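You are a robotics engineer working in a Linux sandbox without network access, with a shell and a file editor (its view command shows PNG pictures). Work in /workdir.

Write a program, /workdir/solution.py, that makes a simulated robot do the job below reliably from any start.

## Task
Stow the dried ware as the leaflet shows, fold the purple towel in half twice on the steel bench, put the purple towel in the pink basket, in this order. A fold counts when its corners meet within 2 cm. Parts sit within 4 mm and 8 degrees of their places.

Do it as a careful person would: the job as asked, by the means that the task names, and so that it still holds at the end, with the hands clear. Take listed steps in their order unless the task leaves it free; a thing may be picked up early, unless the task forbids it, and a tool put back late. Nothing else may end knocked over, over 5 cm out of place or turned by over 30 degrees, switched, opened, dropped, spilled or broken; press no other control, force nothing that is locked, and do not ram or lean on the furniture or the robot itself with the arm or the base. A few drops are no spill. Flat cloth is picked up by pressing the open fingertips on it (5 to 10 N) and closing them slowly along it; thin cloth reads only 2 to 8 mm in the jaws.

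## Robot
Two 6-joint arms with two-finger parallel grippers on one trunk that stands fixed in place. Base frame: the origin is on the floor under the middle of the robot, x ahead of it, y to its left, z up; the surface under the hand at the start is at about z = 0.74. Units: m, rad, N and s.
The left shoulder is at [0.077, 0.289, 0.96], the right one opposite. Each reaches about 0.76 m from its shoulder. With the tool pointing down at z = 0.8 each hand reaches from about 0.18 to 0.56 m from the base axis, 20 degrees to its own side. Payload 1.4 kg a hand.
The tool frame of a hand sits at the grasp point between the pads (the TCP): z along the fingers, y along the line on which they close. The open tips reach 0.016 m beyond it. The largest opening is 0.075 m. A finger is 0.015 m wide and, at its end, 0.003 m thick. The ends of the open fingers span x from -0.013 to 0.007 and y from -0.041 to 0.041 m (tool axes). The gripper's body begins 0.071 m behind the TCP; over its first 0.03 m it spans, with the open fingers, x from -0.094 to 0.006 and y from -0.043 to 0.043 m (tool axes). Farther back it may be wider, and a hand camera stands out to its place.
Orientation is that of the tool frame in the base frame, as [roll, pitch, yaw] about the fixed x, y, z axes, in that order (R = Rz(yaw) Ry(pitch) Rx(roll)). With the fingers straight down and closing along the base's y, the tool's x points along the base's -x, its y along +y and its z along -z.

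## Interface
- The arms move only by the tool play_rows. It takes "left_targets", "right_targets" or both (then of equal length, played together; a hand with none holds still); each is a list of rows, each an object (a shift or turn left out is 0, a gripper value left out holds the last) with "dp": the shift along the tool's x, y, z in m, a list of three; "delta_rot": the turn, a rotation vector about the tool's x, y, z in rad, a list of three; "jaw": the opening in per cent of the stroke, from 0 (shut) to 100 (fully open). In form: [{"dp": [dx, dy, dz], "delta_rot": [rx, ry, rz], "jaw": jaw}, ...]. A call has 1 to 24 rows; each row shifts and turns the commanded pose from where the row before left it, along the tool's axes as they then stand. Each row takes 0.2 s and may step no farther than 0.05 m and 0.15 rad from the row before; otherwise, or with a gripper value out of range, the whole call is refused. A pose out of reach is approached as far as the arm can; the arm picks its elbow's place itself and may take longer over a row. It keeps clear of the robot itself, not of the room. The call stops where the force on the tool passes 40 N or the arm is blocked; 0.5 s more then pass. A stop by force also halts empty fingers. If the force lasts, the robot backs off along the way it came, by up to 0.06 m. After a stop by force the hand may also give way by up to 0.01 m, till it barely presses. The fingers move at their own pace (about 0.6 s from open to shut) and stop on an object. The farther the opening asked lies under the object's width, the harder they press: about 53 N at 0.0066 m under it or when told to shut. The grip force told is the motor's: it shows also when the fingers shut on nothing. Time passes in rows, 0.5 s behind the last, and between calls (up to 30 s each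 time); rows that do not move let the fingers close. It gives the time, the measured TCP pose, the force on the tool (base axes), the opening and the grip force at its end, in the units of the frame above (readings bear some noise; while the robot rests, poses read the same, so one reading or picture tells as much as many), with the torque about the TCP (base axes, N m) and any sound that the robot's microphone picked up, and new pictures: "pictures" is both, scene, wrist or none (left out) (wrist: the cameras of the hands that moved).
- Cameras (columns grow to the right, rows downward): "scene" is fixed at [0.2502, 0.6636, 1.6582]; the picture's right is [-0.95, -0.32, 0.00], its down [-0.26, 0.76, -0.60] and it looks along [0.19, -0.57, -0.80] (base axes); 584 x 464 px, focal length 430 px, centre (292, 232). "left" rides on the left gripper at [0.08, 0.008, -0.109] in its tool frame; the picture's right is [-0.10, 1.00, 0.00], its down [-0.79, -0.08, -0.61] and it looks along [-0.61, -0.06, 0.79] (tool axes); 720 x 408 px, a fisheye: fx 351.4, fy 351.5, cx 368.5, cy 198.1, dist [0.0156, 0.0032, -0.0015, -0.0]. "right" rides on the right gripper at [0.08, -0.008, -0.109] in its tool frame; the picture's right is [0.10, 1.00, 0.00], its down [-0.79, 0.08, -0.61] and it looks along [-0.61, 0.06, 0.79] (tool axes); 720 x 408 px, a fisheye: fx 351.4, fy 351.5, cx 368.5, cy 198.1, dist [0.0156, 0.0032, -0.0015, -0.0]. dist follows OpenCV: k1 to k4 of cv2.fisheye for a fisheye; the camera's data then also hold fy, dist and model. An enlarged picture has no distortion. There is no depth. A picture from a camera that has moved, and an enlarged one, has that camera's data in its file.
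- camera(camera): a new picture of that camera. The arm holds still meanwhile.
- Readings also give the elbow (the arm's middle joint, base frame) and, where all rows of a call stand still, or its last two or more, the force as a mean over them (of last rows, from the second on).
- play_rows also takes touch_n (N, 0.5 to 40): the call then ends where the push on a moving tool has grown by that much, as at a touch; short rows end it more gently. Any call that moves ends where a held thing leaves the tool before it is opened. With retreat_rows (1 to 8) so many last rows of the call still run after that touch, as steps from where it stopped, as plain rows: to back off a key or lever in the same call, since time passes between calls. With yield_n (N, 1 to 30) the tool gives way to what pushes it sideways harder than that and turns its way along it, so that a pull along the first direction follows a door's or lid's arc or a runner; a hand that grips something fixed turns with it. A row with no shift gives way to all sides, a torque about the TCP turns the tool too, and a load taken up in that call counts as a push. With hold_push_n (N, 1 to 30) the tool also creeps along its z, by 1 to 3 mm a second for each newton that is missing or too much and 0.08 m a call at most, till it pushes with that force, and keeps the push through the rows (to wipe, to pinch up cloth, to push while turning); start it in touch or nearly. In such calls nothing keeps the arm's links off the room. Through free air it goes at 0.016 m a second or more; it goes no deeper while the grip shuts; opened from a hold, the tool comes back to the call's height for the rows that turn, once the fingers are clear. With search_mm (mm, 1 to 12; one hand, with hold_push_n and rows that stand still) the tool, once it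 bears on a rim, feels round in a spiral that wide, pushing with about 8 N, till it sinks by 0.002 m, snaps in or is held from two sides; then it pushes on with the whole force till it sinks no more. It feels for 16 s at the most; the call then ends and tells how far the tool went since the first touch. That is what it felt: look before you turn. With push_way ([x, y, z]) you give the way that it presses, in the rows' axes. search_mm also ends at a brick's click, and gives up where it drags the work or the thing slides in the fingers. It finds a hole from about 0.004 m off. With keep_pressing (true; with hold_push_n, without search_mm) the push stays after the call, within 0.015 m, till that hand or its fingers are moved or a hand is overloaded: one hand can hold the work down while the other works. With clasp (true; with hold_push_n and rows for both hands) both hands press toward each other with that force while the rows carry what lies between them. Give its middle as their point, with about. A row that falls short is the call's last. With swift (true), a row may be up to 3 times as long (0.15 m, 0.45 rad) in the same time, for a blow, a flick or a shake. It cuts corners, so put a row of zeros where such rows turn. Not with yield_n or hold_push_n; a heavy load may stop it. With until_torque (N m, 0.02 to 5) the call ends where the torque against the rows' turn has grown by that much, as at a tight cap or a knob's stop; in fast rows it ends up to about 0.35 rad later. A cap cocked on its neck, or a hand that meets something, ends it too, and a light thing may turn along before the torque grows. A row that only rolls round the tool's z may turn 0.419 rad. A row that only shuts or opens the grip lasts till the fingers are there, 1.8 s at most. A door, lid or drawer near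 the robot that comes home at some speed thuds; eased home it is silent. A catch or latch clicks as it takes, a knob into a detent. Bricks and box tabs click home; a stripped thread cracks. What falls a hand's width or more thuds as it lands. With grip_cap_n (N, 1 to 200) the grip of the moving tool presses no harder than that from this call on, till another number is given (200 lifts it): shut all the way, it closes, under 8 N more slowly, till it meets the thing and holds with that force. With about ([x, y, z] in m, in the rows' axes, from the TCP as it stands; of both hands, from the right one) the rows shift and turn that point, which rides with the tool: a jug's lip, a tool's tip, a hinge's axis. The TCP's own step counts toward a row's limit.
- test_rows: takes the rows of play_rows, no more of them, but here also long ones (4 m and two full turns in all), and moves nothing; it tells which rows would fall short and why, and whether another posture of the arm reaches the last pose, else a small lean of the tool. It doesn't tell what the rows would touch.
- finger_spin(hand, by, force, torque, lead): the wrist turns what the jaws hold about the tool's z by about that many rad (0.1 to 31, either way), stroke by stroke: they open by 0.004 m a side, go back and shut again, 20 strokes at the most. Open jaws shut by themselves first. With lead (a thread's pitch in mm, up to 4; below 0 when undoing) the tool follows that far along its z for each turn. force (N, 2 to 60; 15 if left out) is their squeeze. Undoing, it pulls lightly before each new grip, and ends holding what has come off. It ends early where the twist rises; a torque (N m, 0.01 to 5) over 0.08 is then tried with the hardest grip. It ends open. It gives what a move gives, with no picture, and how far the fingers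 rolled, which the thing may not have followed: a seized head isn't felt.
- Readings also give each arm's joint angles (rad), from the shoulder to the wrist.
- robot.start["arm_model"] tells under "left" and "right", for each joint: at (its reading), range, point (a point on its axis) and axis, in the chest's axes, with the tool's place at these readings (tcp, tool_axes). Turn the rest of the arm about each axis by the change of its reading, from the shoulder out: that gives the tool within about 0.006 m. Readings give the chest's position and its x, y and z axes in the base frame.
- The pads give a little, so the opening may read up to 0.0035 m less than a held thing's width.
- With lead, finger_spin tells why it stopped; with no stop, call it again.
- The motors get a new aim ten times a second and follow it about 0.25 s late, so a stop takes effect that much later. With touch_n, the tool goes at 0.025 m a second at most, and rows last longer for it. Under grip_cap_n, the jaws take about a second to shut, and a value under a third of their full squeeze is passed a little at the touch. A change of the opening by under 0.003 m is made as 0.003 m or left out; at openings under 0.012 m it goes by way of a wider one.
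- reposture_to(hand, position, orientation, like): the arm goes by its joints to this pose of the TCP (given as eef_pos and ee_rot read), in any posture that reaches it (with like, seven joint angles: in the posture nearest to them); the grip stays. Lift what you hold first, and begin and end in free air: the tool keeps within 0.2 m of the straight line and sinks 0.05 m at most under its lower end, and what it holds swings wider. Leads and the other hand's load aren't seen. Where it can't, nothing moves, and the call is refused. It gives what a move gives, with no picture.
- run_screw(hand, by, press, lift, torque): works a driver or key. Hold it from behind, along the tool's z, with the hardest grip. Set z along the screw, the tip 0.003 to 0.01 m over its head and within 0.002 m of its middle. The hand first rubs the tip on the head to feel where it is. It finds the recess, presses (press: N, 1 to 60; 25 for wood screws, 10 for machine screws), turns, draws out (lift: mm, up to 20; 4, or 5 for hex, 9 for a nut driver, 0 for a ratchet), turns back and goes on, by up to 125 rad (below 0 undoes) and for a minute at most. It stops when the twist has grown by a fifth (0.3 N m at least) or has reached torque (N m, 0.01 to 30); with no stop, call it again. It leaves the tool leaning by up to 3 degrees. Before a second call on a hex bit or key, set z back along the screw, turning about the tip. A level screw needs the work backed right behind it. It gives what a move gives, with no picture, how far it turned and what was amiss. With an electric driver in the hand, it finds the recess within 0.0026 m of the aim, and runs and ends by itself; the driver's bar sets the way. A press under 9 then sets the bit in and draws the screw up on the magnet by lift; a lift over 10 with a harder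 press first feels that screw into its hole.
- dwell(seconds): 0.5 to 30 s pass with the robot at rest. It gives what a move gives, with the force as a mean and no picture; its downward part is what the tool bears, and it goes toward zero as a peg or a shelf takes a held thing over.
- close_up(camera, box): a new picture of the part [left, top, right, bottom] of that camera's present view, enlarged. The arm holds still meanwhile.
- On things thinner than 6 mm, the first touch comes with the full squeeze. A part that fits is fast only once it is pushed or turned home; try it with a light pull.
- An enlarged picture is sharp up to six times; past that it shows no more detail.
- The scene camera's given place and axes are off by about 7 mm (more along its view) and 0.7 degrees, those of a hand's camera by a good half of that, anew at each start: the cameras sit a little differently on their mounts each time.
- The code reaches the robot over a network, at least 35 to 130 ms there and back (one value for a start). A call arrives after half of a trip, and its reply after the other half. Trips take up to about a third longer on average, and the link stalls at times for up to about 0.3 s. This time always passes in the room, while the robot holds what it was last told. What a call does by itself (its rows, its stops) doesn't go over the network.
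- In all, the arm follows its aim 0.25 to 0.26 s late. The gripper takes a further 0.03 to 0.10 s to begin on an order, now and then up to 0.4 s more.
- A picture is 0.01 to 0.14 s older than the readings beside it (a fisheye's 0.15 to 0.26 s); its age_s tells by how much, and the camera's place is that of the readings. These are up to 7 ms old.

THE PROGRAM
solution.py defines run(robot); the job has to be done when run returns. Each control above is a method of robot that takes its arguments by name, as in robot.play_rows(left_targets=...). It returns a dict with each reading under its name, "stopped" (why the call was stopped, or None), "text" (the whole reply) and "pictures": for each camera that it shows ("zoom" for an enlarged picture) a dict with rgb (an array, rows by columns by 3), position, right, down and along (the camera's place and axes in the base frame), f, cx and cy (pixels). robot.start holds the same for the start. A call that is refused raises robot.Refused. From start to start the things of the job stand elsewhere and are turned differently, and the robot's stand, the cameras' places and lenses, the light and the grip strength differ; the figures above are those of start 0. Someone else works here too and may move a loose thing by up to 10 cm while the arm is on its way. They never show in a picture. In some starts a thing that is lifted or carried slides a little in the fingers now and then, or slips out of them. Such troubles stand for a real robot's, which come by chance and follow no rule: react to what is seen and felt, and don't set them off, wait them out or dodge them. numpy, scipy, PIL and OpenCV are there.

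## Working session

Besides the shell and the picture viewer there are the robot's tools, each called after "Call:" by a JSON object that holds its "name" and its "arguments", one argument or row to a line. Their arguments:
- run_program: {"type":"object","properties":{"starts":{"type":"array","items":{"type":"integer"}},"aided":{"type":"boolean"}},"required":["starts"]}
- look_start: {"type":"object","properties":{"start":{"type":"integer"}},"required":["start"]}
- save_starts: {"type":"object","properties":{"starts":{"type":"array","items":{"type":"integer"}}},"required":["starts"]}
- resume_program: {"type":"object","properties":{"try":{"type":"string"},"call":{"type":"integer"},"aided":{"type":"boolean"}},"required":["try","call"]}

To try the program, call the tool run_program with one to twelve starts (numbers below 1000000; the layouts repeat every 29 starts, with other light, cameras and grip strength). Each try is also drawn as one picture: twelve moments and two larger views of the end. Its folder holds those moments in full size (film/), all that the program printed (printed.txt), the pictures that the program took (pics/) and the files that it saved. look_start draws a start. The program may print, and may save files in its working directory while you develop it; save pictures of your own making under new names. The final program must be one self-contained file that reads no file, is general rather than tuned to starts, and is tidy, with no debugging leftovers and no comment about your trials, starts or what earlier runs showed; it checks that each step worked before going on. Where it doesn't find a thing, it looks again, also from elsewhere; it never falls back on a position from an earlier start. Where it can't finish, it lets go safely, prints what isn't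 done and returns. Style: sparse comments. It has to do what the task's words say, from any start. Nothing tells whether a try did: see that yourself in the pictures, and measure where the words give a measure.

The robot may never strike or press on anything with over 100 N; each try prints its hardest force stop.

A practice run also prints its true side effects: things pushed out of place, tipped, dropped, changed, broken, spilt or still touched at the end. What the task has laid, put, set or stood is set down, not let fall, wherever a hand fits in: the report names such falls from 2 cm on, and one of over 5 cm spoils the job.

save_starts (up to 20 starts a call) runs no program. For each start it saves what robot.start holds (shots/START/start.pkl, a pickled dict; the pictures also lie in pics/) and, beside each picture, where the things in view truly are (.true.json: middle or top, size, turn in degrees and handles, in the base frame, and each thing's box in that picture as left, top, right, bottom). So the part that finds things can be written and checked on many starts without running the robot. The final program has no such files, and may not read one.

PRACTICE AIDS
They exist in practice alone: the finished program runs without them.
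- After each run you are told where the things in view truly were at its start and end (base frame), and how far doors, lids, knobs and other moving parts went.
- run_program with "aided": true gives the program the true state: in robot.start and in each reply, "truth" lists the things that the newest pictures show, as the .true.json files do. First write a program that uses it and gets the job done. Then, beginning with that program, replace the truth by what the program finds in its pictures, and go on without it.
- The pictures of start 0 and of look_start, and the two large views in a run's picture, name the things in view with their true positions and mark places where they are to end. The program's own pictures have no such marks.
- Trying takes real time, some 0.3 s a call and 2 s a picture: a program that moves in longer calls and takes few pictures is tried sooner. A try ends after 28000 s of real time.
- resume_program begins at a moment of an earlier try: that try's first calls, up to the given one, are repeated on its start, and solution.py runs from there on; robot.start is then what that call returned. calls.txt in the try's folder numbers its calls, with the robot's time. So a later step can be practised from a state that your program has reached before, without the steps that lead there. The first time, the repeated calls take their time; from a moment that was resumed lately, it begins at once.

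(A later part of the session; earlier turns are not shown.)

```bash
cd /workdir && cat src/d_room.py src/h_main.py
```

```text
WARE = {BOWL: BOWLS, LARGE_BASIN: 1, SMALL_BASIN: 1}
SURE = {BOWL: 0.62, SMALL_BASIN: 0.42, LARGE_BASIN: 0.42}
CLEAR = {BOWL: 0.47, SMALL_BASIN: 0.21, LARGE_BASIN: 0.21, LADLE: 0.25}
STANDING, ASKEW = vec(0.004, 0.004, 0.001, 0.015, 0.015, 1e-5), vec(0.004, 0.004, 0.005, 0.08, 0.08, 1e-5)


def hand_points(p, R, gap):
    """Points on a hand's outside: those of the fingers, and those of its body and camera."""
    finger = np.array([[0, 3, 16], [6, 7, -12], [-22, 5, -12], [8, 17, -40], [-38, 12, -40], [8, 24, -68], [-50, 22, -68]]) * 1e-3
    body = [(x, y, z) for x in (0.006, -0.045, -0.094) for y in (-0.05, 0, 0.05) for z in (-0.07, -0.11)]
    body += [(x, y, z) for x in (0.05, 0.098) for y in (-0.024, 0.024) for z in (-0.095, -0.135)]
    body += [(x, y, z) for x in (-0.005, -0.085) for y in (-0.04, 0.04) for z in (-0.17, -0.24)]
    fingers = np.concatenate([(finger + vec(0, gap / 2, 0)) * (1, s, 1) for s in (1, -1)])
    return p + fingers @ R.T, p + np.array(body) @ R.T


class Room:
    """What the cameras have shown: things that stand still serve as landmarks for the arms' calibration."""

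    def __init__(self, body):
        self.body, self.robot = body, body.robot
        self.views, self.things = [], []
        self.fixed, self.stand, self.left_bound = 0, None, np.inf
        self.cloth = np.zeros((0, 2))

    def all_of(self, kind):
        return [t for t in self.things if t.kind is kind]

    def snap(self, arm):
        return View(self.robot.camera(camera=arm.side)["pictures"][arm.side], arm)

    def mark(self, view, reach, others=()):
        others = [*self.things, *others]
        for thing in self.things:
            view.marks.pop(thing, None)
            if thing.landmark and np.linalg.norm(thing.p - view.p) < 0.8:
                marks, count = view.trace(thing, reach, others)
                close = (np.abs(view.misfit(thing, marks)[0]) < 0.5 * reach).sum()
                if close >= max(8, 0.45 * count):
                    view.marks[thing] = marks

    def take_in(self, view, doubt=0.02, others=()):
        """Adds a picture: finds where it was taken from, and improves the calibration by it."""
        view.align([t for t in self.things if t.landmark and np.linalg.norm(t.p - view.p) < 0.8], [*self.things, *others], doubt)
        self.mark(view, 3, others)
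        for old in self.views[:-6] if self.fixed else ():
            old.shed()
        self.views = self.views[:self.fixed] + self.views[self.fixed:][-30:] + [view]
        adjust(self.views, (30, 10, 3, 1) if doubt > 0.03 else (6, 2))
        self.mark(view, 2, others)
        adjust(self.views, (1,))
        view.arm.slack = view.x
        return view

    def look(self, arm, others=()):
        return self.take_in(self.snap(arm), others=others)

    def locate(self, view, kind, around, span=0.14):
        """A vessel that is not on the list, at or near a place, as this picture shows it; or None."""
        seen = Thing(kind, around, spread=STANDING)
        if view.polish(seen, self.things) > CLEAR[kind] and seen.tilt < 3.5 and self.free(seen.p, 0.09):
            return seen
        for _, guess in view.spot(kind, at(around, BENCH + 0.01), span, LOOSE, self.things, heights=(0.01, 0.01), most=5):
            seen = Thing(kind, guess.p, guess.R, ASKEW)
            if self.free(seen.p, 0.09) and view.polish(seen, self.things) > CLEAR[kind]:
                return seen
        return None

    def ground(self, p, radius):
        """The height of the flat support under a disc; None if the disc lies over an edge or the towel."""
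        if len(self.cloth) and np.linalg.norm(self.cloth - p[:2], axis=1).min() < radius + 0.015:
            return None
        plates = [(t, vec(0, 0, 0), vec(0.17, 0.16), TRAY_FLOOR) for t in self.all_of(TRAY)]
        for thing, middle, half, z in [*plates, (self.stand, vec(0, -0.1245, 0), vec(0.098, 0.2225), BENCH + 0.005)]:
            beyond = (np.abs((p - thing.p) @ thing.R - middle)[:2] - half).max()
            if beyond < radius + 0.004:
                return z if beyond < -radius - 0.012 else None
        return BENCH

    def clearance(self, points, skip=()):
        """About how far the nearest of these points stays from the bench and what stands on it."""
        gaps = [points[:, 2] - BENCH - 0.008, np.maximum(points[:, 0] - 0.11, np.abs(points[:, 1]) - 0.24),
                self.left_bound - points[:, 1]]
        for thing in self.things:
            if thing.kind.radius and thing not in skip:
                gaps.append(np.maximum(np.linalg.norm((points - thing.p)[:, :2], axis=1) - thing.kind.radius,
                                       points[:, 2] - thing.p[2] - thing.kind.height))
        local = (points - self.stand.p) @ self.stand.R
        for a, b in (*POSTS, RAIL, *PEGS):
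            t = ((local - a) @ (b - a) / ((b - a) @ (b - a))).clip(0, 1)
            gaps.append(np.linalg.norm(local - a - t[:, None] * (b - a), axis=1) - 0.015)
        return np.min(gaps)

    def find_fingers(self, view):
        """The fingers' outline tells how the camera sits on its mount."""
        arm, fingers = view.arm, Thing(FINGERS, np.zeros(3))
        fingers.outline = finger_outline(view.gap)
        if not any(v.arm is arm for v in self.views):
            trials = grid(*[(0.0135, 0.0015)] * 3)
            arm.x[11:14] -= trials[view.votes(fingers, trials, 2).argmax(), :3] @ view.hand[1]
            view.update()
        view.marks[fingers] = view.trace(fingers, 3)[0]
        view.mask()

    def explore(self, view):
        """Takes in a picture of an arm that is not calibrated yet, and the bowls that it shows."""
        count = sum(v.arm is view.arm and len(v.marks) > 1 for v in self.views)
        self.find_fingers(view)
        if count:
            self.take_in(view, (0.08, 0.06, 0.045)[min(count, 3) - 1])
        else:
            self.views.append(view)
        if len(self.all_of(BOWL)) < BOWLS or not count:
            for share, seen in view.spot(BOWL, at(view.p + 0.25 * view.R[:, 2], TRAY_FLOOR), 0.35, LOOSE, self.things,
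                                         step=0.008, heights=(0.02, 0.02)):
                seen = Thing(BOWL, seen.p, seen.R, ASKEW)
                if (share > 0.7 and np.linalg.norm(seen.p - view.p) < 0.5 and self.free(seen.p, 0.11)
                        and view.polish(seen, self.things) > CLEAR[BOWL]):
                    marks = view.trace(seen, 2, self.things)[0]
                    self.things.append(Thing(BOWL, at(seen.p, TRAY_FLOOR)))
                    view.marks[self.things[-1]] = marks
            adjust(self.views, (30, 10, 3, 1))
        view.maps = {}
        return [t for t in view.marks if t.kind is BOWL]

    def free(self, places, room):
        out = np.ones(np.shape(places)[:-1], bool)
        for thing in self.things:
            if thing.kind.discs:
                out &= np.linalg.norm((places - thing.p)[..., :2], axis=-1) > room
        return out

    def vote(self, views, kind, around, span, step=0.006, turns=None, R=None, room=0.0):
        """The best place for a thing by several pictures, fitted to them; with its agreement."""
        thing = Thing(kind, at(around, kind.foot), R, ROUND if turns is None else ON_BENCH)
        trials = grid((span[0], step), (span[1], step), None, None, None, turns)
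        trials = trials[self.free(thing.p + trials[:, :3], room)]
        places, score = thing.p + trials[:, :3], np.zeros(len(trials))
        for view in views:
            near = np.linalg.norm(places - view.p, axis=1) < 0.6
            near &= view.sees(view.project(places), -1000 * np.abs(kind.outline[:, :2]).max())
            if near.any():
                score[near] += np.maximum(view.votes(thing, trials[near], 4, 32) - 0.25, 0)
        best = 0.0, np.zeros(6)
        for _ in range(3):
            thing.x = thing.mean = trials[score.argmax()]
            score[np.linalg.norm(trials[:, :2] - thing.x[:2], axis=1) < 2.5 * step] = 0
            best = max(best, (self.refit(views, thing), thing.x), key=lambda f: f[0])
        share, thing.x = best
        thing.mean = thing.x * (1, 1, 0, 0, 0, 1)
        return thing, share

    def refit(self, views, thing, reaches=(10, 6, 3, 2)):
        """Fits one thing to several pictures; gives the share of its visible outline that agrees."""
        views = [v for v in views if np.linalg.norm(thing.p - v.p) < 0.6]
        for reach in reaches:
            traced = [(v, v.trace(thing, reach, self.things)[0]) for v in views]
            for _ in range(2):
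                sums = [v.normal_equations(thing, marks, 0.6 * reach) for v, marks in traced]
                A, b = sum(s[0] for s in sums) + np.zeros((6, 6)), sum(s[1] for s in sums) + np.zeros(6)
                T = thing.twists * thing.spread
                thing.x = thing.x - thing.spread * np.linalg.solve(
                    T.T @ A @ T + np.eye(6), T.T @ b + (thing.x - thing.mean) / thing.spread)
        return self.agreement(views, thing)

    def agreement(self, views, thing):
        shares = np.array([v.agreement(thing, self.things) for v in views if np.linalg.norm(thing.p - v.p) < 0.6] + [(0, 0.1)])
        return shares[:, 0] @ shares[:, 1] / max(shares[:, 1].sum(), 0.6)

    def forget(self, thing):
        self.things.remove(thing)
        for view in self.views:
            view.marks.pop(thing, None)

    def take_stock(self):
        """Drops what was wrongly taken for a bowl, and seeks missing ware in the pictures so far."""
        for bowl in self.all_of(BOWL):
            if self.agreement(self.views, bowl) < 0.45:
                self.forget(bowl)
        for kind, count in WARE.items():
            while len(self.all_of(kind)) < count and self.seek(kind, (0.4, -0.1), (0.26, 0.66), SURE[kind], room=0.115):
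                pass
        return all(len(self.all_of(kind)) >= count for kind, count in WARE.items())

    def settle(self):
        for reach in (3, 2):
            for view in self.views:
                self.mark(view, reach)
            adjust(self.views, (reach / 2,) * 2)

    def vantage(self, arm, target, R, distance=0.3, above=20):
        """A hand's pose from which its camera sees the target just over the fingertips."""
        ray = vec(-np.sin(np.radians(38 - above)), 0, np.cos(np.radians(38 - above)))
        return target - R @ (arm.mount[0] + distance * ray), R

    def seek(self, kind, around, span, least, views=None, **search):
        """Adds a thing if the pictures so far show it clearly."""
        thing, share = self.vote(views or self.views, kind, around, span, **search)
        if share < least:
            return None
        self.things.append(thing)
        self.settle()
        return thing

    def ware_middles(self):
        """For each arm that has ware on its side: the middle of that ware."""
        places = {arm: [t.p for t in self.things if t.kind.discs and t.p[1] * arm.sign > 0] for arm in self.body.arms}
        return {arm: at(np.mean(p, axis=0), BENCH + 0.04) for arm, p in places.items() if p}

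    def tour(self, poses):
        self.body.move({arm: [pose] for arm, pose in poses.items()}, rest=3, jaw=OPEN)
        for arm in poses:
            self.explore(self.snap(arm))

    def survey(self, swing=0):
        """Finds the ware, the trays and the stand, and calibrates both arms on them; swing varies the views."""
        arms, middles = self.body.arms, {}
        for arm in arms:
            arm.x, arm.slack = arm.mean.copy(), np.zeros(6)
        for places in (((0.25, 0.24), (0.22, -0.46)), ((0.3, 0.33), (0.2, -0.58)), ((0.3, 0.15), (0.3, -0.35))):
            if len(middles) < 2:
                self.tour({arm: (at(p, 0.98), tool(0, 0, swing)) for arm, p in zip(arms, places) if arm not in middles})
                middles = self.ware_middles()
        if len(middles) < 2:
            raise Again("no bowls were found")
        for tilt, roll, distance in ((22, -75, 0.29), (8, 35, 0.33), (20, -20, 0.3)):
            self.tour({arm: self.vantage(arm, p, tool(arm.azimuth(p), tilt, roll * arm.sign + swing), distance)
                       for arm, p in middles.items()})
            self.take_stock()
            middles.update(self.ware_middles())
        for arm, p in middles.items():
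            self.seek(TRAY, p, (0.12, 0.12), 0.6, [v for v in self.views if v.arm is arm], step=0.008, turns=(0.2, 0.05))
        middle = np.mean([p[1] for p in middles.values()])
        self.tour({arm: (vec(0.37, middle + 0.17 * arm.sign, 0.96), tool(-20 * arm.sign, 15, swing)) for arm in arms})
        ring, share = self.vote(self.views[-4:], RING, (0.6, middle), (0.15, 0.3), room=0.12)
        if share > 0.5:
            self.stand = self.seek(STAND, ring.p, (0.003, 0.003), 0.3, step=0.003, turns=(0.3, 0.01))
        if self.stand is None or len(self.all_of(BOWL)) < BOWLS - 1:
            raise Again("the stand and the ware were not found")
        self.fixed = len(self.views)
        self.left_bound = max(t.p[1] for t in self.all_of(BOWL)) + 0.095
        cloth = np.concatenate([v.on_level(np.argwhere(purple(v.rgb)[::4, ::4])[:, ::-1] * 4, BENCH + 0.01)[:, :2]
                                for v in self.views[-2:]])
        self.cloth = cloth[np.linalg.norm(cloth - np.median(cloth, axis=0), axis=1) < 0.22] if len(cloth) else cloth


STEPS = (("stacking the basins and bowls", Stacking), ("hanging the ladles", Hanging),
         ("folding the towel and putting it in the basket", Folding))


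def surveyed(body):
    for swing in (0, 12, -12):
        with suppress(Again):
            room = Room(body)
            room.survey(swing)
            return room
    raise GiveUp("the stand and the ware were not found")


def clear_hands(room):
    job = Job(room)
    for arm in sorted(room.body.arms, key=lambda arm: arm.p[2]):
        if arm.p[2] < 0.86:
            job.withdraw(arm)
        with suppress(Again):
            job.park(arm, jaw=OPEN)


def run(robot):
    body, room, steps = Robot(robot), None, list(STEPS)
    try:
        room = surveyed(body)
        while steps:
            steps[0][1](room).run()
            steps.pop(0)
        print("Done: the ware is stowed, and the towel lies folded in the basket.")
    except (GiveUp, Again) as why:
        print(f"Stopped, because {why}. Not done: {'; '.join(name for name, _ in steps)}.")
    if room:
        clear_hands(room)
```

```bash
cd /workdir && cat src/e_ware.py
```

```text
# For a pinch on the rim: its radius and height, the slope of the wall, how deep the tips go, and the mass.
PINCH = {BOWL: (0.0595, 0.053, 22, 0.009, 0.2),
         SMALL_BASIN: (0.0745, 0.05, 42, 0.02, 0.1),
         LARGE_BASIN: (0.0885, 0.056, 42, 0.024, 0.15)}
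ORDER = [LARGE_BASIN, SMALL_BASIN] + [BOWL] * BOWLS
SEATS = 0.008, 0.012, 0.016
# The ware nests as deep as the leaflet shows only if it is turned by whole facets.
BOWL_STEP, FACET = 0.01, 22.5
# Radius and height of the rim's inner edge, and of its outer one.
RIMS = {BOWL: ((0.0575, 0.052), (0.061, 0.052)),
        SMALL_BASIN: ((0.0675, 0.0475), (0.079, 0.049)),
        LARGE_BASIN: ((0.0815, 0.053), (0.093, 0.0546))}
# How far a vessel, and a ladle, may have moved in the fingers: from the usual to a bad slide.
SLIPS = (((0.0015, 0.0012, 0.0015, 0.04, 0.04, 0.02), (0.003, 0.0015, 0.004, 0.12, 0.15, 0.03), (0.005, 0.002, 0.006, 0.12, 0.4, 0.05)),
         ((0.002, 0.0006, 0.0007, 0.03, 0.04, 0.01), (0.006, 0.001, 0.002, 0.08, 0.15, 0.03), (0.012, 0.001, 0.003, 0.15, 0.4, 0.05)))
AJAR, FORK = 0.032, 0.056
TRIES = 5


def upright(axis):
    """The least turn that makes an axis vertical."""
    return turn(unit(np.cross(axis, UP)) * np.arccos(np.clip(axis[2], -1, 1)))


def limited(v, most):
    return v * min(1, most / (np.linalg.norm(v) + 1e-12))


def pinch_pose(thing, azimuth, side, lean):
    """The hand's pose for a pinch on the rim of a vessel."""
    radius, height, slope, depth, _ = PINCH[thing.kind]
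    square = tool(azimuth + 180, slope, 90 * side)
    R = square @ about((0, 1, 0), lean)
    p = radius * heading(azimuth) + height * UP + depth * square[:, 2] - TIP * R[:, 2] + 0.003 * R[:, 0]
    tipped = upright(thing.R[:, 2]).T if thing.tilt > 2 else np.eye(3)
    return thing.p + tipped @ p, tipped @ R


class Job:
    """What the steps share: the robot, the room and ways through it."""

    def __init__(self, room):
        self.room, self.body = room, room.body

    def other(self, arm):
        return self.body.left if arm is self.body.right else self.body.right

    def nearest_arm(self, p):
        return min(self.body.arms, key=lambda arm: dist(arm.foot, p))

    def travel(self, arm, p, R, over=0.9, **options):
        """Goes up, across and down to a pose."""
        start, R0 = arm.goal()
        path = [(at(start, over), R0)] if start[2] < over - 0.01 and dist(start, p) > 0.03 else []
        if p[2] < over - 0.01 and dist(start, p) > 0.03:
            path.append((at(p, over), R))
        self.body.move({arm: [*path, (p, R)]}, **options)

    def park(self, arm, **options):
        if dist(arm.p, (0.26, 0.33 * arm.sign)) > 0.02:
            self.travel(arm, vec(0.26, 0.33 * arm.sign, 0.97), tool(), 0.95, **options)

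    def withdraw(self, arm):
        """Lets go where the hand is, and backs out along the fingers."""
        arm.burden, arm.aim = 0, arm.read_pose()
        with suppress(Again):
            self.body.grip([arm], min(arm.gap + 0.012, OPEN))
        for way in (-0.04 * arm.R[:, 2], 0.04 * UP):
            with suppress(Again):
                self.body.shift(arm, way, step=0.012)

    def in_hand(self, arm, view, held):
        """The held thing (kind, place and axes in the hand), measured anew."""
        (p, R), (kind, offset, axes) = view.hand, held
        fits = []
        for spread, first in zip(SLIPS[kind is LADLE], (2500, 12000, 30000)):
            thing = Thing(kind, p + R @ offset, R @ axes, vec(*spread), (p + 0.01 * R[:, 2], R))
            fits.append((view.polish(thing, first=first) - 0.01 * len(fits), thing))
            if fits[-1][0] > CLEAR[kind] + 0.1 * (kind is LADLE):
                break
        clear, thing = max(fits, key=lambda f: f[0])
        log('   in hand', ytru(self.room.robot.last, thing), np.round([f[0] for f in fits], 2), (thing.x[:3] * 1e3).round(1), np.degrees(thing.x[3:]).round(1), 'tilt %.1f' % thing.tilt, arm.gap)
        if arm.gap < 0.0012 or clear < 0.6 * CLEAR[kind]:
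            raise Again("it is not in the hand")
        return kind, R.T @ (thing.p - p), R.T @ thing.R

    def carried(self, arm, held):
        p, R = arm.pose
        return Thing(held[0], p + R @ held[1], R @ held[2])

    def view_of(self, arm, target, aside=0, distance=0.27):
        """Takes the hand's camera to a place from which it sees a target."""
        self.park(self.other(arm))
        for tilt in range(10, 71, 10):
            p, R = self.room.vantage(arm, target, tool(arm.azimuth(target) + aside, tilt), distance)
            if self.ease(arm, p, R, OPEN) < 1:
                self.travel(arm, p, R, 0.93, jaw=OPEN, rest=3)
                return self.room.look(arm)
        return None

    def ease(self, arm, p, R, gap, skip=(), back=0.0, spare=0.06):
        """How well a pose suits: 0 is best, above 1 it cannot be taken."""
        reach = min(arm.spare(p, R), arm.spare(p + back * UP, R))
        if reach < spare:
            return 9.0
        fingers, body = hand_points(p, R, gap)
        room = min(self.room.clearance(fingers, skip), self.room.clearance(body) - 0.004)
        inner = dist(p - 0.2 * R[:, 2], arm.foot)
        if room < 0.002 or inner < 0.13:
            return 9.0
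        return 0.35 * max(0, 1 - reach / 0.3) + 0.4 * max(0, 1 - room / 0.015) + 0.2 * max(0, 1 - inner / 0.2)


class Stacking(Job):
    """Nests the basins and bowls on the stand's ring."""

    def __init__(self, room):
        super().__init__(room)
        self.stack, self.upset = [], []
        self.last_seen, self.dropped = room.stand.p, False

    def offset(self, thing):
        return at(thing.point(0, 0, 0.04) - self.room.stand.p, 0)

    def seat(self):
        """Where the foot of the next vessel belongs."""
        axis, level = self.room.stand.p, len(self.stack)
        if level < 3:
            return at(axis, BENCH + SEATS[level])
        off, usual = limited(self.offset(self.stack[-1]), 0.008), BENCH + SEATS[2] + BOWL_STEP * (level - 3)
        z = usual + 0.7 * np.clip(self.stack[-1].p[2] - usual, -0.004, 0.006)
        return at(axis + off - limited(off, 0.0015), z + BOWL_STEP)

    def hover(self):
        return max([BENCH + 0.04] + [t.p[2] + t.kind.height for t in self.stack]) + 0.012

    def plan(self, arm, thing, seat):
        """The pinch that suits both the vessel's place and its seat; None if there is none."""
        seated, home, plans = Thing(thing.kind, seat), arm.azimuth(seat) + 180, []
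        for side in (1, -1):
            for lean in (0, -12, -24, -36, -45):
                there = min(self.ease(arm, *pinch_pose(seated, home + a, side, lean), 0.02, self.stack,
                                      self.hover() - seat[2], 0.12) for a in range(-90, 91, 10))
                if there < 1:
                    here, azimuth = min((self.ease(arm, *pinch_pose(thing, a, side, lean), AJAR, [thing], 0.07), a)
                                        for a in range(0, 360, 10))
                    plans.append((here + there + abs(lean) / 100, azimuth, side, lean))
        return min(plans)[1:] if plans and min(plans)[0] < 5 else None

    def spare_places(self, kind, near):
        """Free flat places for a vessel between the robot and the stand, the nearest first."""
        room, places = self.room, []
        for x in np.arange(0.27, room.stand.p[0] - 0.04, 0.02):
            for y in np.arange(-0.5, 0.3, 0.02) + room.stand.p[1]:
                z = room.ground(vec(x, y, 0), kind.discs[-1][0])
                if z and all(dist((x, y), t.p) > t.kind.radius + kind.radius + 0.02 for t in room.things if t.kind.discs):
                    places.append(vec(x, y, z))
        return sorted(places, key=lambda p: dist(p, near))

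    def route(self, thing):
        """The arm that takes a vessel, and where to: its seat or, if that is too far, within the other arm's reach."""
        arm, seat = self.nearest_arm(thing.p), self.seat()
        for hand in (arm, self.other(arm)):
            if self.plan(hand, thing, seat):
                return hand, seat, True
        for place in self.spare_places(thing.kind, self.other(arm).foot)[:120:4]:
            if self.plan(arm, thing, place) and self.plan(self.other(arm), Thing(thing.kind, place), seat):
                return arm, place, False
        raise GiveUp(f"a {thing.kind.name} is out of reach")

    def relocate(self, view, thing):
        """Replaces a listed vessel by what this picture shows of it."""
        self.room.forget(thing)
        self.last_seen = thing.p
        seen = self.room.locate(view, thing.kind, thing.p)
        if seen is None:
            raise Again("it is not where it was")
        self.room.things.append(seen)
        log('   moved %.1f tilt %.1f' % (1e3 * dist(seen.p, thing.p), seen.tilt))
        return seen

    def pick(self, arm, thing, seat):
        body, room = self.body, self.room
        for _ in range(4):
            pinch = self.plan(arm, thing, seat)
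            log('plan', thing.kind.name, arm.side, pinch, body.reply['time_s'])
            if pinch is None:
                raise Again("there is no pinch for it")
            p, R = pinch_pose(thing, *pinch)
            self.travel(arm, p - 0.035 * R[:, 2] + 0.025 * UP, R, 0.88, jaw=AJAR, rest=3)
            before, thing = thing, self.relocate(room.look(arm), thing)
            if dist(before.p, thing.p) < 0.012:
                break
        p, R = pinch_pose(thing, *pinch)
        body.go(arm, p - 0.02 * R[:, 2], R, step=0.02, rest=3)
        before, thing = thing, self.relocate(room.snap(arm), thing)
        if dist(before.p, thing.p) > 0.006:
            raise Again("it was moved")
        p, R = pinch_pose(thing, *pinch)
        body.trim(arm, p - 0.02 * R[:, 2], R, 0.002, 1)
        body.shift(arm, 0.02 * R[:, 2], step=0.008, rest=1)
        body.trim(arm, p, R, 0.001, 2)
        log('   miss', (R.T @ (arm.p - p) * 1e3).round(1))
        p, R = arm.pose
        room.forget(thing)
        body.grip([arm], 0.012, 2)
        body.grip([arm], 0)
        arm.burden = PINCH[thing.kind][4]
        body.shift(arm, 0.015 * UP, step=0.008, rest=3)
        return self.in_hand(arm, room.snap(arm), (thing.kind, R.T @ (thing.p - p), R.T @ thing.R))

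    def holding(self, arm, held, centre, spin=0.0, R=None):
        """The hand's pose that holds the vessel upright at a place, turned by whole facets."""
        R = arm.R if R is None else R
        R = upright(R @ held[2][:, 2]) @ R
        yaw = bearing(R @ held[2][:, 0])
        R = about(UP, FACET * round((yaw + spin) / FACET) - yaw) @ R
        return centre - R @ held[1], R

    def best_spin(self, arm, held, seat, high):
        for spare in (0.02, -0.04, -0.1):
            cost, spin = min((self.ease(arm, *self.holding(arm, held, seat, s), 0.02, self.stack, high - seat[2], spare)
                              + abs(s) / 2000, s) for s in np.arange(-180, 180, FACET))
            if cost < 5:
                return spin
        raise Again("it sits badly in the hand")

    def carry(self, arm, held, seat, high):
        """Brings a vessel over its seat, as low as the things on the way allow."""
        low = BENCH + 0.072
        first = self.holding(arm, held, at(self.carried(arm, held).p, low))
        last = self.holding(arm, held, at(seat, high), self.best_spin(arm, held, seat, high))
        before = last[0] - 0.1 * heading(arm.azimuth(seat)) * (high > low), last[1]
        middle = arm.midway(first, before)
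        middle = self.holding(arm, held, at(middle[0] + middle[1] @ held[1], max(high, low)), R=middle[1])
        self.body.move({arm: [first, middle, before, last]}, step=0.03, angle=0.1, rest=3)
        return self.in_hand(arm, self.room.look(arm, [self.carried(arm, held)]), held)

    def set_down(self, arm, held, seat, nested):
        """Lets a vessel go just above its seat, where the outer finger is still clear of the rim below."""
        body, room, kind = self.body, self.room, held[0]
        away = unit(at(seat - arm.p, 0))
        tight = nested and kind is SMALL_BASIN
        seat = seat + (0.002 * UP + 0.0055 * away if tight else 0.003 * UP if nested and kind is BOWL else 0.0015 * UP)
        p, R = self.holding(arm, held, seat + 0.007 * UP)
        body.trim(arm, at(p, arm.p[2]), R, 0.002, 1)
        body.shift(arm, (p[2] - arm.p[2]) * UP, step=0.012, rest=1)
        body.trim(arm, p, R, 0.001, 2)
        held = self.in_hand(arm, room.snap(arm), held)
        body.trim(arm, *self.holding(arm, held, seat), 0.001, 3)
        log('   near ', ((self.carried(arm, held).p - at(room.stand.p, BENCH)) * 1e3).round(1), arm.force, tru(body.reply))
        body.shift(arm, -0.002 * away, jaw=arm.gap + (0.0055 if tight else 0.012), rest=1)
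        log('   open ', ((self.carried(arm, held).p - at(room.stand.p, BENCH)) * 1e3).round(1), arm.force, tru(body.reply))
        arm.burden = 0
        if tight:
            body.grip([arm], arm.gap + 0.012, 4, 0.0062 * arm.R[:, 1] * np.sign(arm.R[:, 1] @ away))
        body.shift(arm, -(PINCH[kind][3] + 0.012) * arm.R[:, 2] - 0.005 * away * tight, step=0.006)
        log('   back ', 'away', away[:2].round(2), arm.force, tru(body.reply))
        body.shift(arm, 0.035 * UP - 0.005 * arm.R[:, 2], jaw=AJAR, rest=3)

    def measure(self, arm, kind, around, view=None, others=()):
        """The vessel that lies at a place in the stack, or None."""
        thing = Thing(kind, around, spread=vec(0.004, 0.004, 0.002, 0.03, 0.03, 1e-5) if kind is BOWL else STANDING)
        view = view or self.room.look(arm, [thing])
        clear = view.polish(thing, others)
        log('   measure', kind.name[0], '%.2f' % clear, (self.offset(thing)[:2] * 1e3).round(1), 'z %.1f tilt %.1f' % ((thing.p[2] - BENCH) * 1e3, thing.tilt), tru(self.body.robot.last, 3), ''.join(t.kind.name[0] for t in view.marks))
        thing.landmark = False
        return thing if clear > 0.8 * CLEAR[kind] else None

    def look_at_ring(self, arm, tilt=24, roll=90):
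        ring = self.room.stand.p
        self.park(self.other(arm))
        p = at(ring - 0.085 * heading(arm.azimuth(ring)), max(0.87, self.hover() + 0.045))
        self.travel(arm, *arm.leaned(p, tool(arm.azimuth(ring), tilt, roll), 0.1), jaw=AJAR, rest=3)
        return self.room.look(arm)

    def exposed(self):
        """The vessels of the stack that can still be seen and moved, from the top down."""
        return self.stack[::-1][:2 if len(self.stack) == 2 else 1]

    def remeasure(self, arm):
        for hand in (arm, self.other(arm)):
            view, seen = self.look_at_ring(hand), []
            for thing in self.exposed():
                seen.append(self.measure(hand, thing.kind, thing.p, view, [t for t in seen if t]))
                if seen[-1]:
                    self.stack[self.stack.index(thing)] = self.room.things[self.room.things.index(thing)] = seen[-1]
            if seen[0]:
                return
        raise Again("the top of the stack is not seen")

    def nudge_pose(self, centre, kind, azimuth, tilt, pull):
        """The pose in which both open fingers just touch a vessel's near rim, from inside or outside."""
        radius, height = RIMS[kind][not pull]
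        x, y, z = (0.0064, 0.0041, 0.002) if pull else (-0.008, 0, 0.013)
        R = tool(azimuth, tilt)
        return centre + height * UP - np.sqrt(radius ** 2 - (FORK / 2 + y) ** 2) * heading(azimuth) - R @ vec(x, 0, z), R

    def centre(self):
        """Moves the stack's top to the middle: the two fingers, like a fork, pull or push a near rim."""
        body, exposed, ways = self.body, self.exposed(), []
        nudges = [(exposed[0], self.offset(exposed[0]), True)]
        if len(self.stack) != 3:
            nudges.append((exposed[-1], np.mean([self.offset(t) for t in exposed], axis=0), False))
        for (thing, off, pull), arm, aside in product(nudges, body.arms, range(-45, 46, 15)):
            goal = at(self.room.stand.p + self.offset(thing) - off, thing.p[2])
            azimuth = arm.azimuth(goal) + aside
            poses = [self.nudge_pose(goal, thing.kind, azimuth, tilt, pull) for tilt in range(28, 46, 3)]
            pose = next((pose for pose in poses if arm.spare(pose[0] + 0.012 * heading(azimuth) + 0.02 * UP, pose[1]) > 0.08), None)
            back = heading(azimuth) * (1 if pull else -1)
            if pose and off @ back > 0.0012 and self.ease(arm, *pose, FORK, self.stack) < 1:
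                ways.append((unit(off) @ back - abs(aside) / 400 + 0.1 * (dist(arm.p, goal) < 0.25), arm, pose, back, off))
        score, arm, (p, R), back, off = max(ways, key=lambda w: w[0], default=(0, None, (0, 0), 0, 0))
        if score < 0.4:
            return False
        log('   nudge', arm.side, back.round(2), np.degrees(np.arccos(-R[2, 2])).round())
        self.park(self.other(arm))
        start = p + off + 0.004 * back
        self.travel(arm, start + 0.025 * UP, R, max(0.9, self.hover() + 0.03), jaw=FORK, rest=3)
        self.room.look(arm)
        body.go(arm, start, R, step=0.01, rest=1)
        body.trim(arm, start, R, 0.001, 2)
        body.shift(arm, p - start, step=0.002, rest=1)
        body.trim(arm, p, R, 0.0007, 2)
        log('   nudged', ((arm.p - p) * 1e3).round(1), arm.force, tru(body.reply))
        body.move({arm: [(p + 0.006 * back + 0.003 * UP, R), (p + 0.008 * back + 0.03 * UP, R)]}, step=0.008)
        self.remeasure(arm)
        return True

    def learn_ring(self):
        """Looks at the empty ring from the postures in which the hands will work there."""
        left, right = self.body.arms
        for arm, tilt, roll in ((left, 24, -90), (left, 24, 90), (right, 24, -90), (right, 42, 90)):
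            self.look_at_ring(arm, tilt, roll)
        self.room.fixed = len(self.room.views)

    def add(self, thing):
        self.stack.append(thing)
        self.room.things.append(thing)

    def seek(self, kind):
        """Looks for a vessel that is not where it should be: on the stack, where it was last, then everywhere."""
        room, seat = self.room, self.seat()
        if dist(self.last_seen, seat) < 0.15:
            arm = self.nearest_arm(seat)
            seen = self.measure(arm, kind, seat, self.look_at_ring(arm))
            if seen and seen.p[2] > seat[2] - 0.005 and seen.tilt < 12:
                return self.add(seen)
        sweep = [vec(x, y + room.stand.p[1], BENCH) for x in (0.3, 0.52) for y in (-0.55, -0.3, -0.05, 0.2)]
        sweep.sort(key=lambda p: dist(p, self.last_seen))
        for place, aside in [(self.last_seen, 0), (self.last_seen, 40), *[(p, 0) for p in sweep]]:
            view = self.view_of(self.nearest_arm(place), at(place, BENCH + 0.04), aside)
            if view and (seen := room.locate(view, kind, at(place, BENCH), 0.25)):
                log('   found', seen.p, seen.tilt)
                self.upset += [seen.p] * self.dropped
                self.dropped = False
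                return room.things.append(seen)
        raise GiveUp(f"a {kind.name} was not found")

    def loose(self, kind):
        return [t for t in self.room.all_of(kind) if t not in self.stack]

    def put_back(self, arm):
        """After a mishap: lowers what may still be in the fingers till it stands, and lets go."""
        if arm.burden:
            self.last_seen, self.dropped = at(arm.p, BENCH), True
        if arm.burden and arm.gap > 0.0012:
            with suppress(Again):
                self.body.shift(arm, (BENCH + 0.045 - arm.p[2]) * UP, step=0.005, touch_n=8)
        self.withdraw(arm)

    def take_one(self, kind):
        """One attempt to bring a vessel of this kind to the stack, or nearer to it."""
        room = self.room
        if len(self.loose(kind)) < ORDER[len(self.stack):].count(kind):
            return self.seek(kind)
        thing = min(self.loose(kind), key=lambda t: dist(t.p, room.stand.p) + any(dist(t.p, p) < 0.03 for p in self.upset))
        arm, seat, nested = self.route(thing)
        self.park(self.other(arm))
        try:
            held = self.pick(arm, thing, seat)
            held = self.carry(arm, held, seat, self.hover() if nested else BENCH + 0.072)
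            self.set_down(arm, held, seat, nested)
        except Again:
            self.put_back(arm)
            raise
        self.last_seen = seat
        if nested:
            seen = self.measure(arm, kind, seat)
            if seen and seen.p[2] > seat[2] - 0.005:
                self.add(seen)
        elif seen := room.locate(room.look(arm), kind, seat):
            room.things.append(seen)

    def is_true(self, within):
        return all(np.linalg.norm(self.offset(thing)) < within for thing in self.exposed())

    def true_up(self):
        """Checks the vessel that was set last, by a second look where in doubt, and nudges it to its place."""
        within = 0.002 if len(self.stack) < 5 else 0.003
        if len(self.stack) in (2, len(ORDER)) or not self.is_true(within):
            self.remeasure(min(self.body.arms, key=lambda arm: dist(arm.p, self.room.stand.p)))
        for nudges in range(3):
            if self.is_true(within + 0.0004 * nudges) or not self.centre():
                return

    def run(self):
        self.learn_ring()
        for level, kind in enumerate(ORDER):
            for _ in range(3 * TRIES):
                try:
                    if len(self.stack) > level:
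                        self.true_up()
                        break
                    self.take_one(kind)
                except Again as why:
                    log('   AGAIN', why)
                    for arm in self.body.arms:
                        if arm.p[2] < 0.87:
                            self.withdraw(arm)
            if len(self.stack) == level:
                raise GiveUp(f"a {kind.name} could not be stacked")
```

```bash
cd /workdir && cat src/dev.py | head -150; for s in 132 141; do echo "=== $s"; grep -n "AGAIN\|END\|plan" runs/083_start$s/log.txt | cut -c1-150 | head -60; done
```

```text
import pickle, os, time
np.set_printoptions(precision=4,suppress=True,linewidth=200)
LOGF=open('log.txt','w')
def log(*a):
    print(*a,file=LOGF,flush=True)
def state(b,tag='',arms=None):
    for a in arms or b.arms:
        p,R=a.pose; g=a.goal()
        log('%6.1f'%b.reply['time_s'],tag,a.side[0],p,'err',np.round((p-g[0])*1000,1),np.round(np.degrees(turn_of(R@g[1].T)),1),'F',a.force,'gap',a.gap,b.reply[a.side+'_grip_force'],b.reply['stopped'] or '')
def things(rep,name): return [t for t in rep.get('truth',[]) if name in t['name']]
class Tape:
    "records every call, so that a run can be replayed offline"
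    def __init__(s,robot): s.r=robot; s.start=robot.start; s.calls=[]; s.Refused=robot.Refused; s.truth={}
    def __getattr__(s,name):
        def f(**k):
            r=getattr(s.r,name)(**k); s.calls.append((name,k,dict(r,pictures={c:dict(p,rgb=None) for c,p in r.get('pictures',{}).items()}))); s.last=r
            if r.get('stopped'): log('   STOP',name,r['stopped'])
            return r
        return f
    def save(s): pickle.dump((s.start,s.calls),open('tape.pkl','wb'))
def szoom(robot,P,w):
    c=Camera(robot.start['pictures']['scene'])
    u,v=c.project(P); w=w*c.f[0]/np.linalg.norm(P-c.p); h=w*464/584
    u=np.clip(u,w/2,584-w/2); v=np.clip(v,h/2,464-h/2)
    return robot.close_up(camera='scene',box=[int(u-w/2),int(v-h/2),int(u+w/2),int(v+h/2)])
def wzoom(room,view,P,w):
    u,v=view.project(P); h=min(w,400); u=np.clip(u,w/2,720-w/2); v=np.clip(v,h/2,408-h/2)
    return View(room.robot.close_up(camera=view.arm.side,box=[int(u-w/2),int(v-h/2),int(u+w/2),int(v+h/2)])['pictures']['zoom'],view.arm)
def report(room):
    for a in room.body.arms:
        log(a.side,'off',np.degrees(a.x[:6]).round(2),'foot',(a.x[6:9]*1e3).round(1),np.degrees(a.x[9:11]).round(2),'mount',(a.x[11:14]*1e3).round(1),np.degrees(a.x[14:17]).round(2),'sag',np.degrees(a.x[17:]).round(2))
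    log(' '.join(v.arm.side[0]+':'+''.join(t.kind.name[0] for t in v.marks) for v in room.views))
    log([(t.kind.name,*np.round(t.p[:2]*1e3).astype(int).tolist()) for t in room.things])
STANDXY=[]
def tr(rep,kind,near):
    for t in things(rep,'stand'): STANDXY[:]=[vec(*t['centre'][:2],.74)+(0,.1247,0)]
    T=things(rep,{'bowl':'bowl','small basin':'small nest','large basin':'large nest'}[kind.name])
    if T and STANDXY:
        T=sorted(T,key=lambda t:np.linalg.norm(vec(*t['centre'])-near-(0,0,.2)) if dist(t['centre'],near)<.12 else 9)[:1]
        log('   TRUE',[(np.round((vec(*t['centre'])-STANDXY[0])*1e3,1).tolist(),t['tilt']) for t in T])

def tru(rep,last=2):
    for t in things(rep,'stand'): STANDXY[:]=[vec(*t['centre'][:2],.74)+(0,.1247,0)]
    T=[t for t in rep.get('truth',[]) if ('bowl' in t['name'] or 'basin' in t['name']) and STANDXY and dist(t['centre'],STANDXY[0])<.03]
    T.sort(key=lambda t:t['centre'][2]+(-.02 if 'large' in t['name'] else -.01 if 'small' in t['name'] else 0))
    return ' '.join('%s(%.0f %.0f %.0f|%d,%.0f)'%(t['name'][0].upper(),*((vec(*t['centre'])-STANDXY[0])*1e3-(0,0,t['size'][2]*500)),t['tilt'],(t['yaw']+11.25)%22.5-11.25) for t in T[-last:])
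def checkpoint(name,robot,obj):
    room=obj if isinstance(obj,Room) else obj.room; r=room.robot
    room.robot=room.body.robot=room.body.left.robot=room.body.right.robot=None
    for v in room.views: v.shed()
    import types,sys
    class P(pickle.Pickler):
        def persistent_id(s,o):
            if isinstance(o,(type,Kind)):
                for k,v in G.items():
                    if v is o: return k
    P(open(name+'.ck','wb')).dump(obj); log('checkpoint',name,len(robot.calls))
    room.robot=room.body.robot=room.body.left.robot=room.body.right.robot=r
def restore(path,robot):
    class U(pickle.Unpickler):
        def persistent_load(s,k): return G[k]
    obj=U(open(path,'rb')).load(); room=obj if isinstance(obj,Room) else obj.room
    room.robot=room.body.robot=room.body.left.robot=room.body.right.robot=robot
    return obj
G=globals()
def lnear(rep,p):
    T=things(rep,'ladle'); return min(T,key=lambda t:np.linalg.norm(vec(*t['centre'])-p)) if T else None
def ltru(rep,p):
    t=lnear(rep,p); return t and '(%.0f %.0f %.0f) yaw %d tilt %d'%(*(vec(*t['centre'])*1e3),t['yaw'],t['tilt'])
LCENTRE=vec(.09,0,.009)
def lerr(rep,l):
    t=lnear(rep,l.point(*LCENTRE))
    return t and 'err%s yaw %d/%d tilt %d/%.0f'%(((l.point(*LCENTRE)-t['centre'])*1e3).round(0),t['yaw'],bearing(l.R[:,0]),t['tilt'],np.degrees(np.arccos((l.R@CUP_AXES)[2,2])))
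def htru(rep):
    for t in things(rep,'stand'): STANDXY[:]=[vec(*t['centre'][:2],.74)+(0,.1247,0)]
    return ' '.join('(%.0f %.0f %.0f|%d,%d)'%(*((vec(*t['centre'])-STANDXY[0])*1e3),t['yaw'],t['tilt']) for t in things(rep,'ladle') if t['centre'][2]>.82)
def variant(tag):
    i=0
    while True:
        try: os.mkdir('/workdir/var/%s_%d'%(tag,i)); return i
        except FileExistsError: i+=1
def towel(rep,room):
    for t in things(rep,'stand'): STANDXY[:]=[vec(*t['centre'][:2],.74)+(0,.1242,0)]
    T=things(rep,'towel')
    if T: return np.array(T[0]['own_corners'])+at(room.stand.p-STANDXY[0],0),T[0]
    return None,None
def tlog(tag,rep,room):
    c,t=towel(rep,room)
    log('%6.1f'%room.body.reply['time_s'],tag,t and ' | '.join('%.0f %.0f %.0f'%tuple((p-(0,0,.74))*1e3) for p in c)+' open %.2f top %.0f'%(t['lies_open'],(t['top_z']-.74)*1e3),'gap',*['%.1f'%(a.gap*1e3) for a in room.body.arms]); return c
def resumed(robot,path):
    room=restore(path,robot); b=room.body; b.take(robot.start)
    for a in b.arms: a.aim=a.read_pose()
    STANDXY[:]=[room.sxy]; return room
def tipzoom(room,arm,w=260,name=None):
    cam=Camera(dict(rgb=np.zeros((408,720,3)),f=351.4,cx=360,cy=204,dist=[.0156,.0032,-.0015,0]),*arm.camera_in_hand()); u,v=cam.project(vec(0,0,.012))
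    return room.robot.close_up(camera=arm.side,box=[int(u-w/2),int(max(0,v-w/2)),int(u+w/2),int(max(0,v-w/2)+w)])
TUNE={}; SHOTS=[]
def keep(tag,job,views,shape):
    c=tlog(tag,job.room.robot.last,job.room) if tag=='see' else towel(job.room.robot.last,job.room)[0]
    if tag=='see' and c is not None: log('   GAPS',gaps(c))
    SHOTS.append([dict(tag=tag,data=dict(v.data,rgb=cv2.imencode('.png',v.rgb)[1]),p=v.p,R=v.R,hand=v.hand,gap=v.gap,truth=c,around=shape and shape.middle) for v in views])
def gaps(c):
    d=np.linalg.norm((c[:,None]-c)[...,:2],axis=2)
    return ' '.join('%s%s(%.0f %.0f %.0f)'%('ABCD'[i],'ABCD'[j],*((c[j]-c[i])*1e3)) for i in range(4) for j in range(i+1,4) if d[i,j]<.07)
def rel(tag,p,job,way,across,which):
    c=towel(job.room.robot.last,job.room)[0]
    if c is not None: log('   REL',tag,' '.join('%s(%.0f %.0f %.0f)'%(k,(c['ABCD'.index(k)]-p)@way*1e3,(c['ABCD'.index(k)]-p)@across*1e3,(c['ABCD'.index(k)][2]-.74)*1e3) for k in which))
def own(job,facing):
    c,t=towel(job.room.robot.last,job.room); R=about(UP,-facing-90)
    return t and ' '.join('%s(%.0f %.0f %.0f)'%('ABCD'[j],*(R@(c[j]-c[0])*1e3)) for j in (1,2,3))+' top %.0f MAX %.0f'%((t['top_z']-.74)*1e3,np.linalg.norm(c[:,None]-c,axis=2).max()*1e3)
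def peek(job,arm,P,az,tilt,distance=.16,w=150):
    "a close side view of a place"
    p,R=job.room.vantage(arm,P,tool(az,tilt),distance,28)
    job.travel(arm,p,R,.86,jaw=OPEN,rest=3); v=job.room.snap(arm); u=v.project(P); h=w
    x,y=np.clip(u[0],w/2,720-w/2),np.clip(u[1],h/2,408-h/2)
    return job.room.robot.close_up(camera=arm.side,box=[int(x-w/2),int(y-h/2),int(x+w/2),int(y+h/2)])
def ytru(rep,thing):
    T=[t for t in rep.get('truth',[]) if ('bowl' in t['name'] or 'basin' in t['name'])]
    if not T or thing.kind is LADLE: return ''
    t=min(T,key=lambda t:np.linalg.norm(vec(*t['centre'])-thing.point(0,0,.027)))
    return 'yawerr %.1f'%((t['yaw']-bearing(thing.R[:,0])+11.25)%22.5-11.25)
def quick(room):
    "clears the left tray without looking"
    st=Stacking(room); b=room.body; arm=b.left; st.park(b.right); st.look_at_ring(arm,24,-90)
    for i,t in enumerate(sorted([t for t in room.all_of(BOWL) if t.p[1]>room.stand.p[1]],key=lambda t:dist(t.p,room.stand.p))):
      seat=at(room.stand.p,BENCH+.012+.012*i); high=BENCH+.08+.012*i
      for k in range(3):
       try:
        for _ in range(3):
            p,R=pinch_pose(t,*st.plan(arm,t,seat))
            st.travel(arm,p-.03*R[:,2]+.03*UP,R,.88,jaw=AJAR+.008,rest=2); old=t.p; t=st.relocate(room.look(arm),t)
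            if dist(old,t.p)<.01: break
        p,R=pinch_pose(t,*st.plan(arm,t,seat))
        b.move({arm:[(p-.02*R[:,2],R),(p,R)]},step=.015,rest=1); b.grip([arm],0,3)
        held=(BOWL,R.T@(t.p-p),R.T@t.R); room.forget(t); arm.burden=.2
        first=st.holding(arm,held,at(t.p,high)); spin=st.best_spin(arm,held,seat,high); last=st.holding(arm,held,at(seat,high),spin)
        b.move({arm:[first,last,st.holding(arm,held,seat+.006*UP,spin)]},step=.03,rest=1)
        b.grip([arm],.016,1); arm.burden=0; b.move({arm:[(arm.goal()[0]-.025*arm.R[:,2],None),(arm.goal()[0]-.03*arm.R[:,2]+.04*UP,None)]},step=.02)
        break
       except Again as e:
        log('quick',e); st.withdraw(arm); b.anchor([arm])
        if t not in room.things: break
    st.park(arm)
def trayerr(job):
    T=[t for t in things(job.room.robot.last,'tray') if t['centre'][1]>.1]
    if T and STANDXY:
        t=T[0]; p=vec(*t['centre'])+at(job.room.stand.p-STANDXY[0],0); a=np.radians(t['yaw']+90)
        log('   REL rim err %.1f yaw %d/%.1f at %.0f'%((job.rim-(p[1]-.155+(job.far-.12-p[0])*a))*1e3,t['yaw']+90,bearing(job.tray.R[:,0]),(t['centre'][1]-STANDXY[0][1])*1e3-266.5))
Arm.force=property(lambda s:np.array(s.reply[s.side+"_force"],float))
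=== 132
5:plan large basin right (70, 1, 0) 61.0
11:   AGAIN stopped in row 6 (right hand): the held thing left the tool; the commanded pose is now the measured one
13:plan large basin right (70, 1, 0) 89.3
24:plan small basin right (50, 1, 0) 122.0
49:plan bowl left (170, -1, 0) 227.3
65:plan bowl left (250, -1, 0) 306.9
80:plan bowl left (200, -1, 0) 367.4
91:plan bowl left (0, 1, -36) 401.3
102:plan bowl left (310, -1, -36) 437.4
104:   AGAIN out of reach
105:plan bowl left (310, -1, -36) 448.2
107:   AGAIN out of reach
108:plan bowl left (310, -1, -36) 456.5
110:   AGAIN out of reach
111:plan bowl left (310, -1, -36) 464.8
113:   AGAIN out of reach
114:plan bowl left (310, -1, -36) 472.7
116:   AGAIN out of reach
117:plan bowl left (310, -1, -36) 480.9
119:   AGAIN out of reach
120:plan bowl left (310, -1, -36) 489.4
122:   AGAIN out of reach
123:plan bowl left (310, -1, -36) 497.6
125:   AGAIN out of reach
126:plan bowl left (310, -1, -36) 506.1
128:   AGAIN out of reach
129:plan bowl left (310, -1, -36) 514.3
131:   AGAIN out of reach
132:plan bowl left (310, -1, -36) 522.4
134:   AGAIN out of reach
135:plan bowl left (310, -1, -36) 530.6
137:   AGAIN out of reach
138:plan bowl left (310, -1, -36) 539.1
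140:   AGAIN out of reach
141:plan bowl left (310, -1, -36) 547.4
143:   AGAIN out of reach
144:plan bowl left (310, -1, -36) 555.6
146:   AGAIN out of reach
147:END 1 GiveUp('a bowl could not be stacked') 564.3
=== 141
5:plan large basin right (80, 1, 0) 64.1
16:plan small basin right (70, 1, 0) 99.8
37:plan bowl left (160, 1, -36) 192.0
52:plan bowl left (310, -1, -36) 253.8
67:plan bowl left (160, 1, -36) 310.2
78:plan bowl left (280, -1, -36) 340.9
80:   AGAIN out of reach
81:plan bowl left (280, -1, -36) 351.4
83:plan bowl left (250, -1, -36) 354.0
94:plan bowl left (300, -1, -36) 386.8
100:   AGAIN stopped in row 5 (left hand): the held thing left the tool; the commanded pose is now the measured one
102:plan bowl right (120, -1, 0) 413.4
108:   AGAIN the right hand cannot reach [ 0.365 -0.348  0.904]
110:plan bowl left (280, -1, -36) 445.6
121:plan bowl right (120, -1, 0) 480.9
127:   AGAIN the right hand cannot reach [ 0.351 -0.372  0.905]
129:plan bowl right (120, -1, 0) 506.8
135:   AGAIN the right hand cannot reach [ 0.36  -0.343  0.91 ]
137:plan bowl right (120, -1, 0) 533.4
143:   AGAIN the right hand cannot reach [ 0.346 -0.365  0.906]
145:plan bowl right (120, -1, 0) 560.2
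151:   AGAIN the right hand cannot reach [ 0.343 -0.362  0.906]
153:plan bowl right (120, -1, 0) 588.0
159:   AGAIN the right hand cannot reach [ 0.341 -0.359  0.906]
161:plan bowl right (120, -1, 0) 613.6
167:   AGAIN the right hand cannot reach [ 0.339 -0.354  0.906]
169:plan bowl right (120, -1, 0) 639.1
175:   AGAIN the right hand cannot reach [ 0.337 -0.352  0.907]
177:plan bowl right (0, 1, -24) 664.0
267:END 3 GiveUp('the towel could not be folded') 1041.9
```

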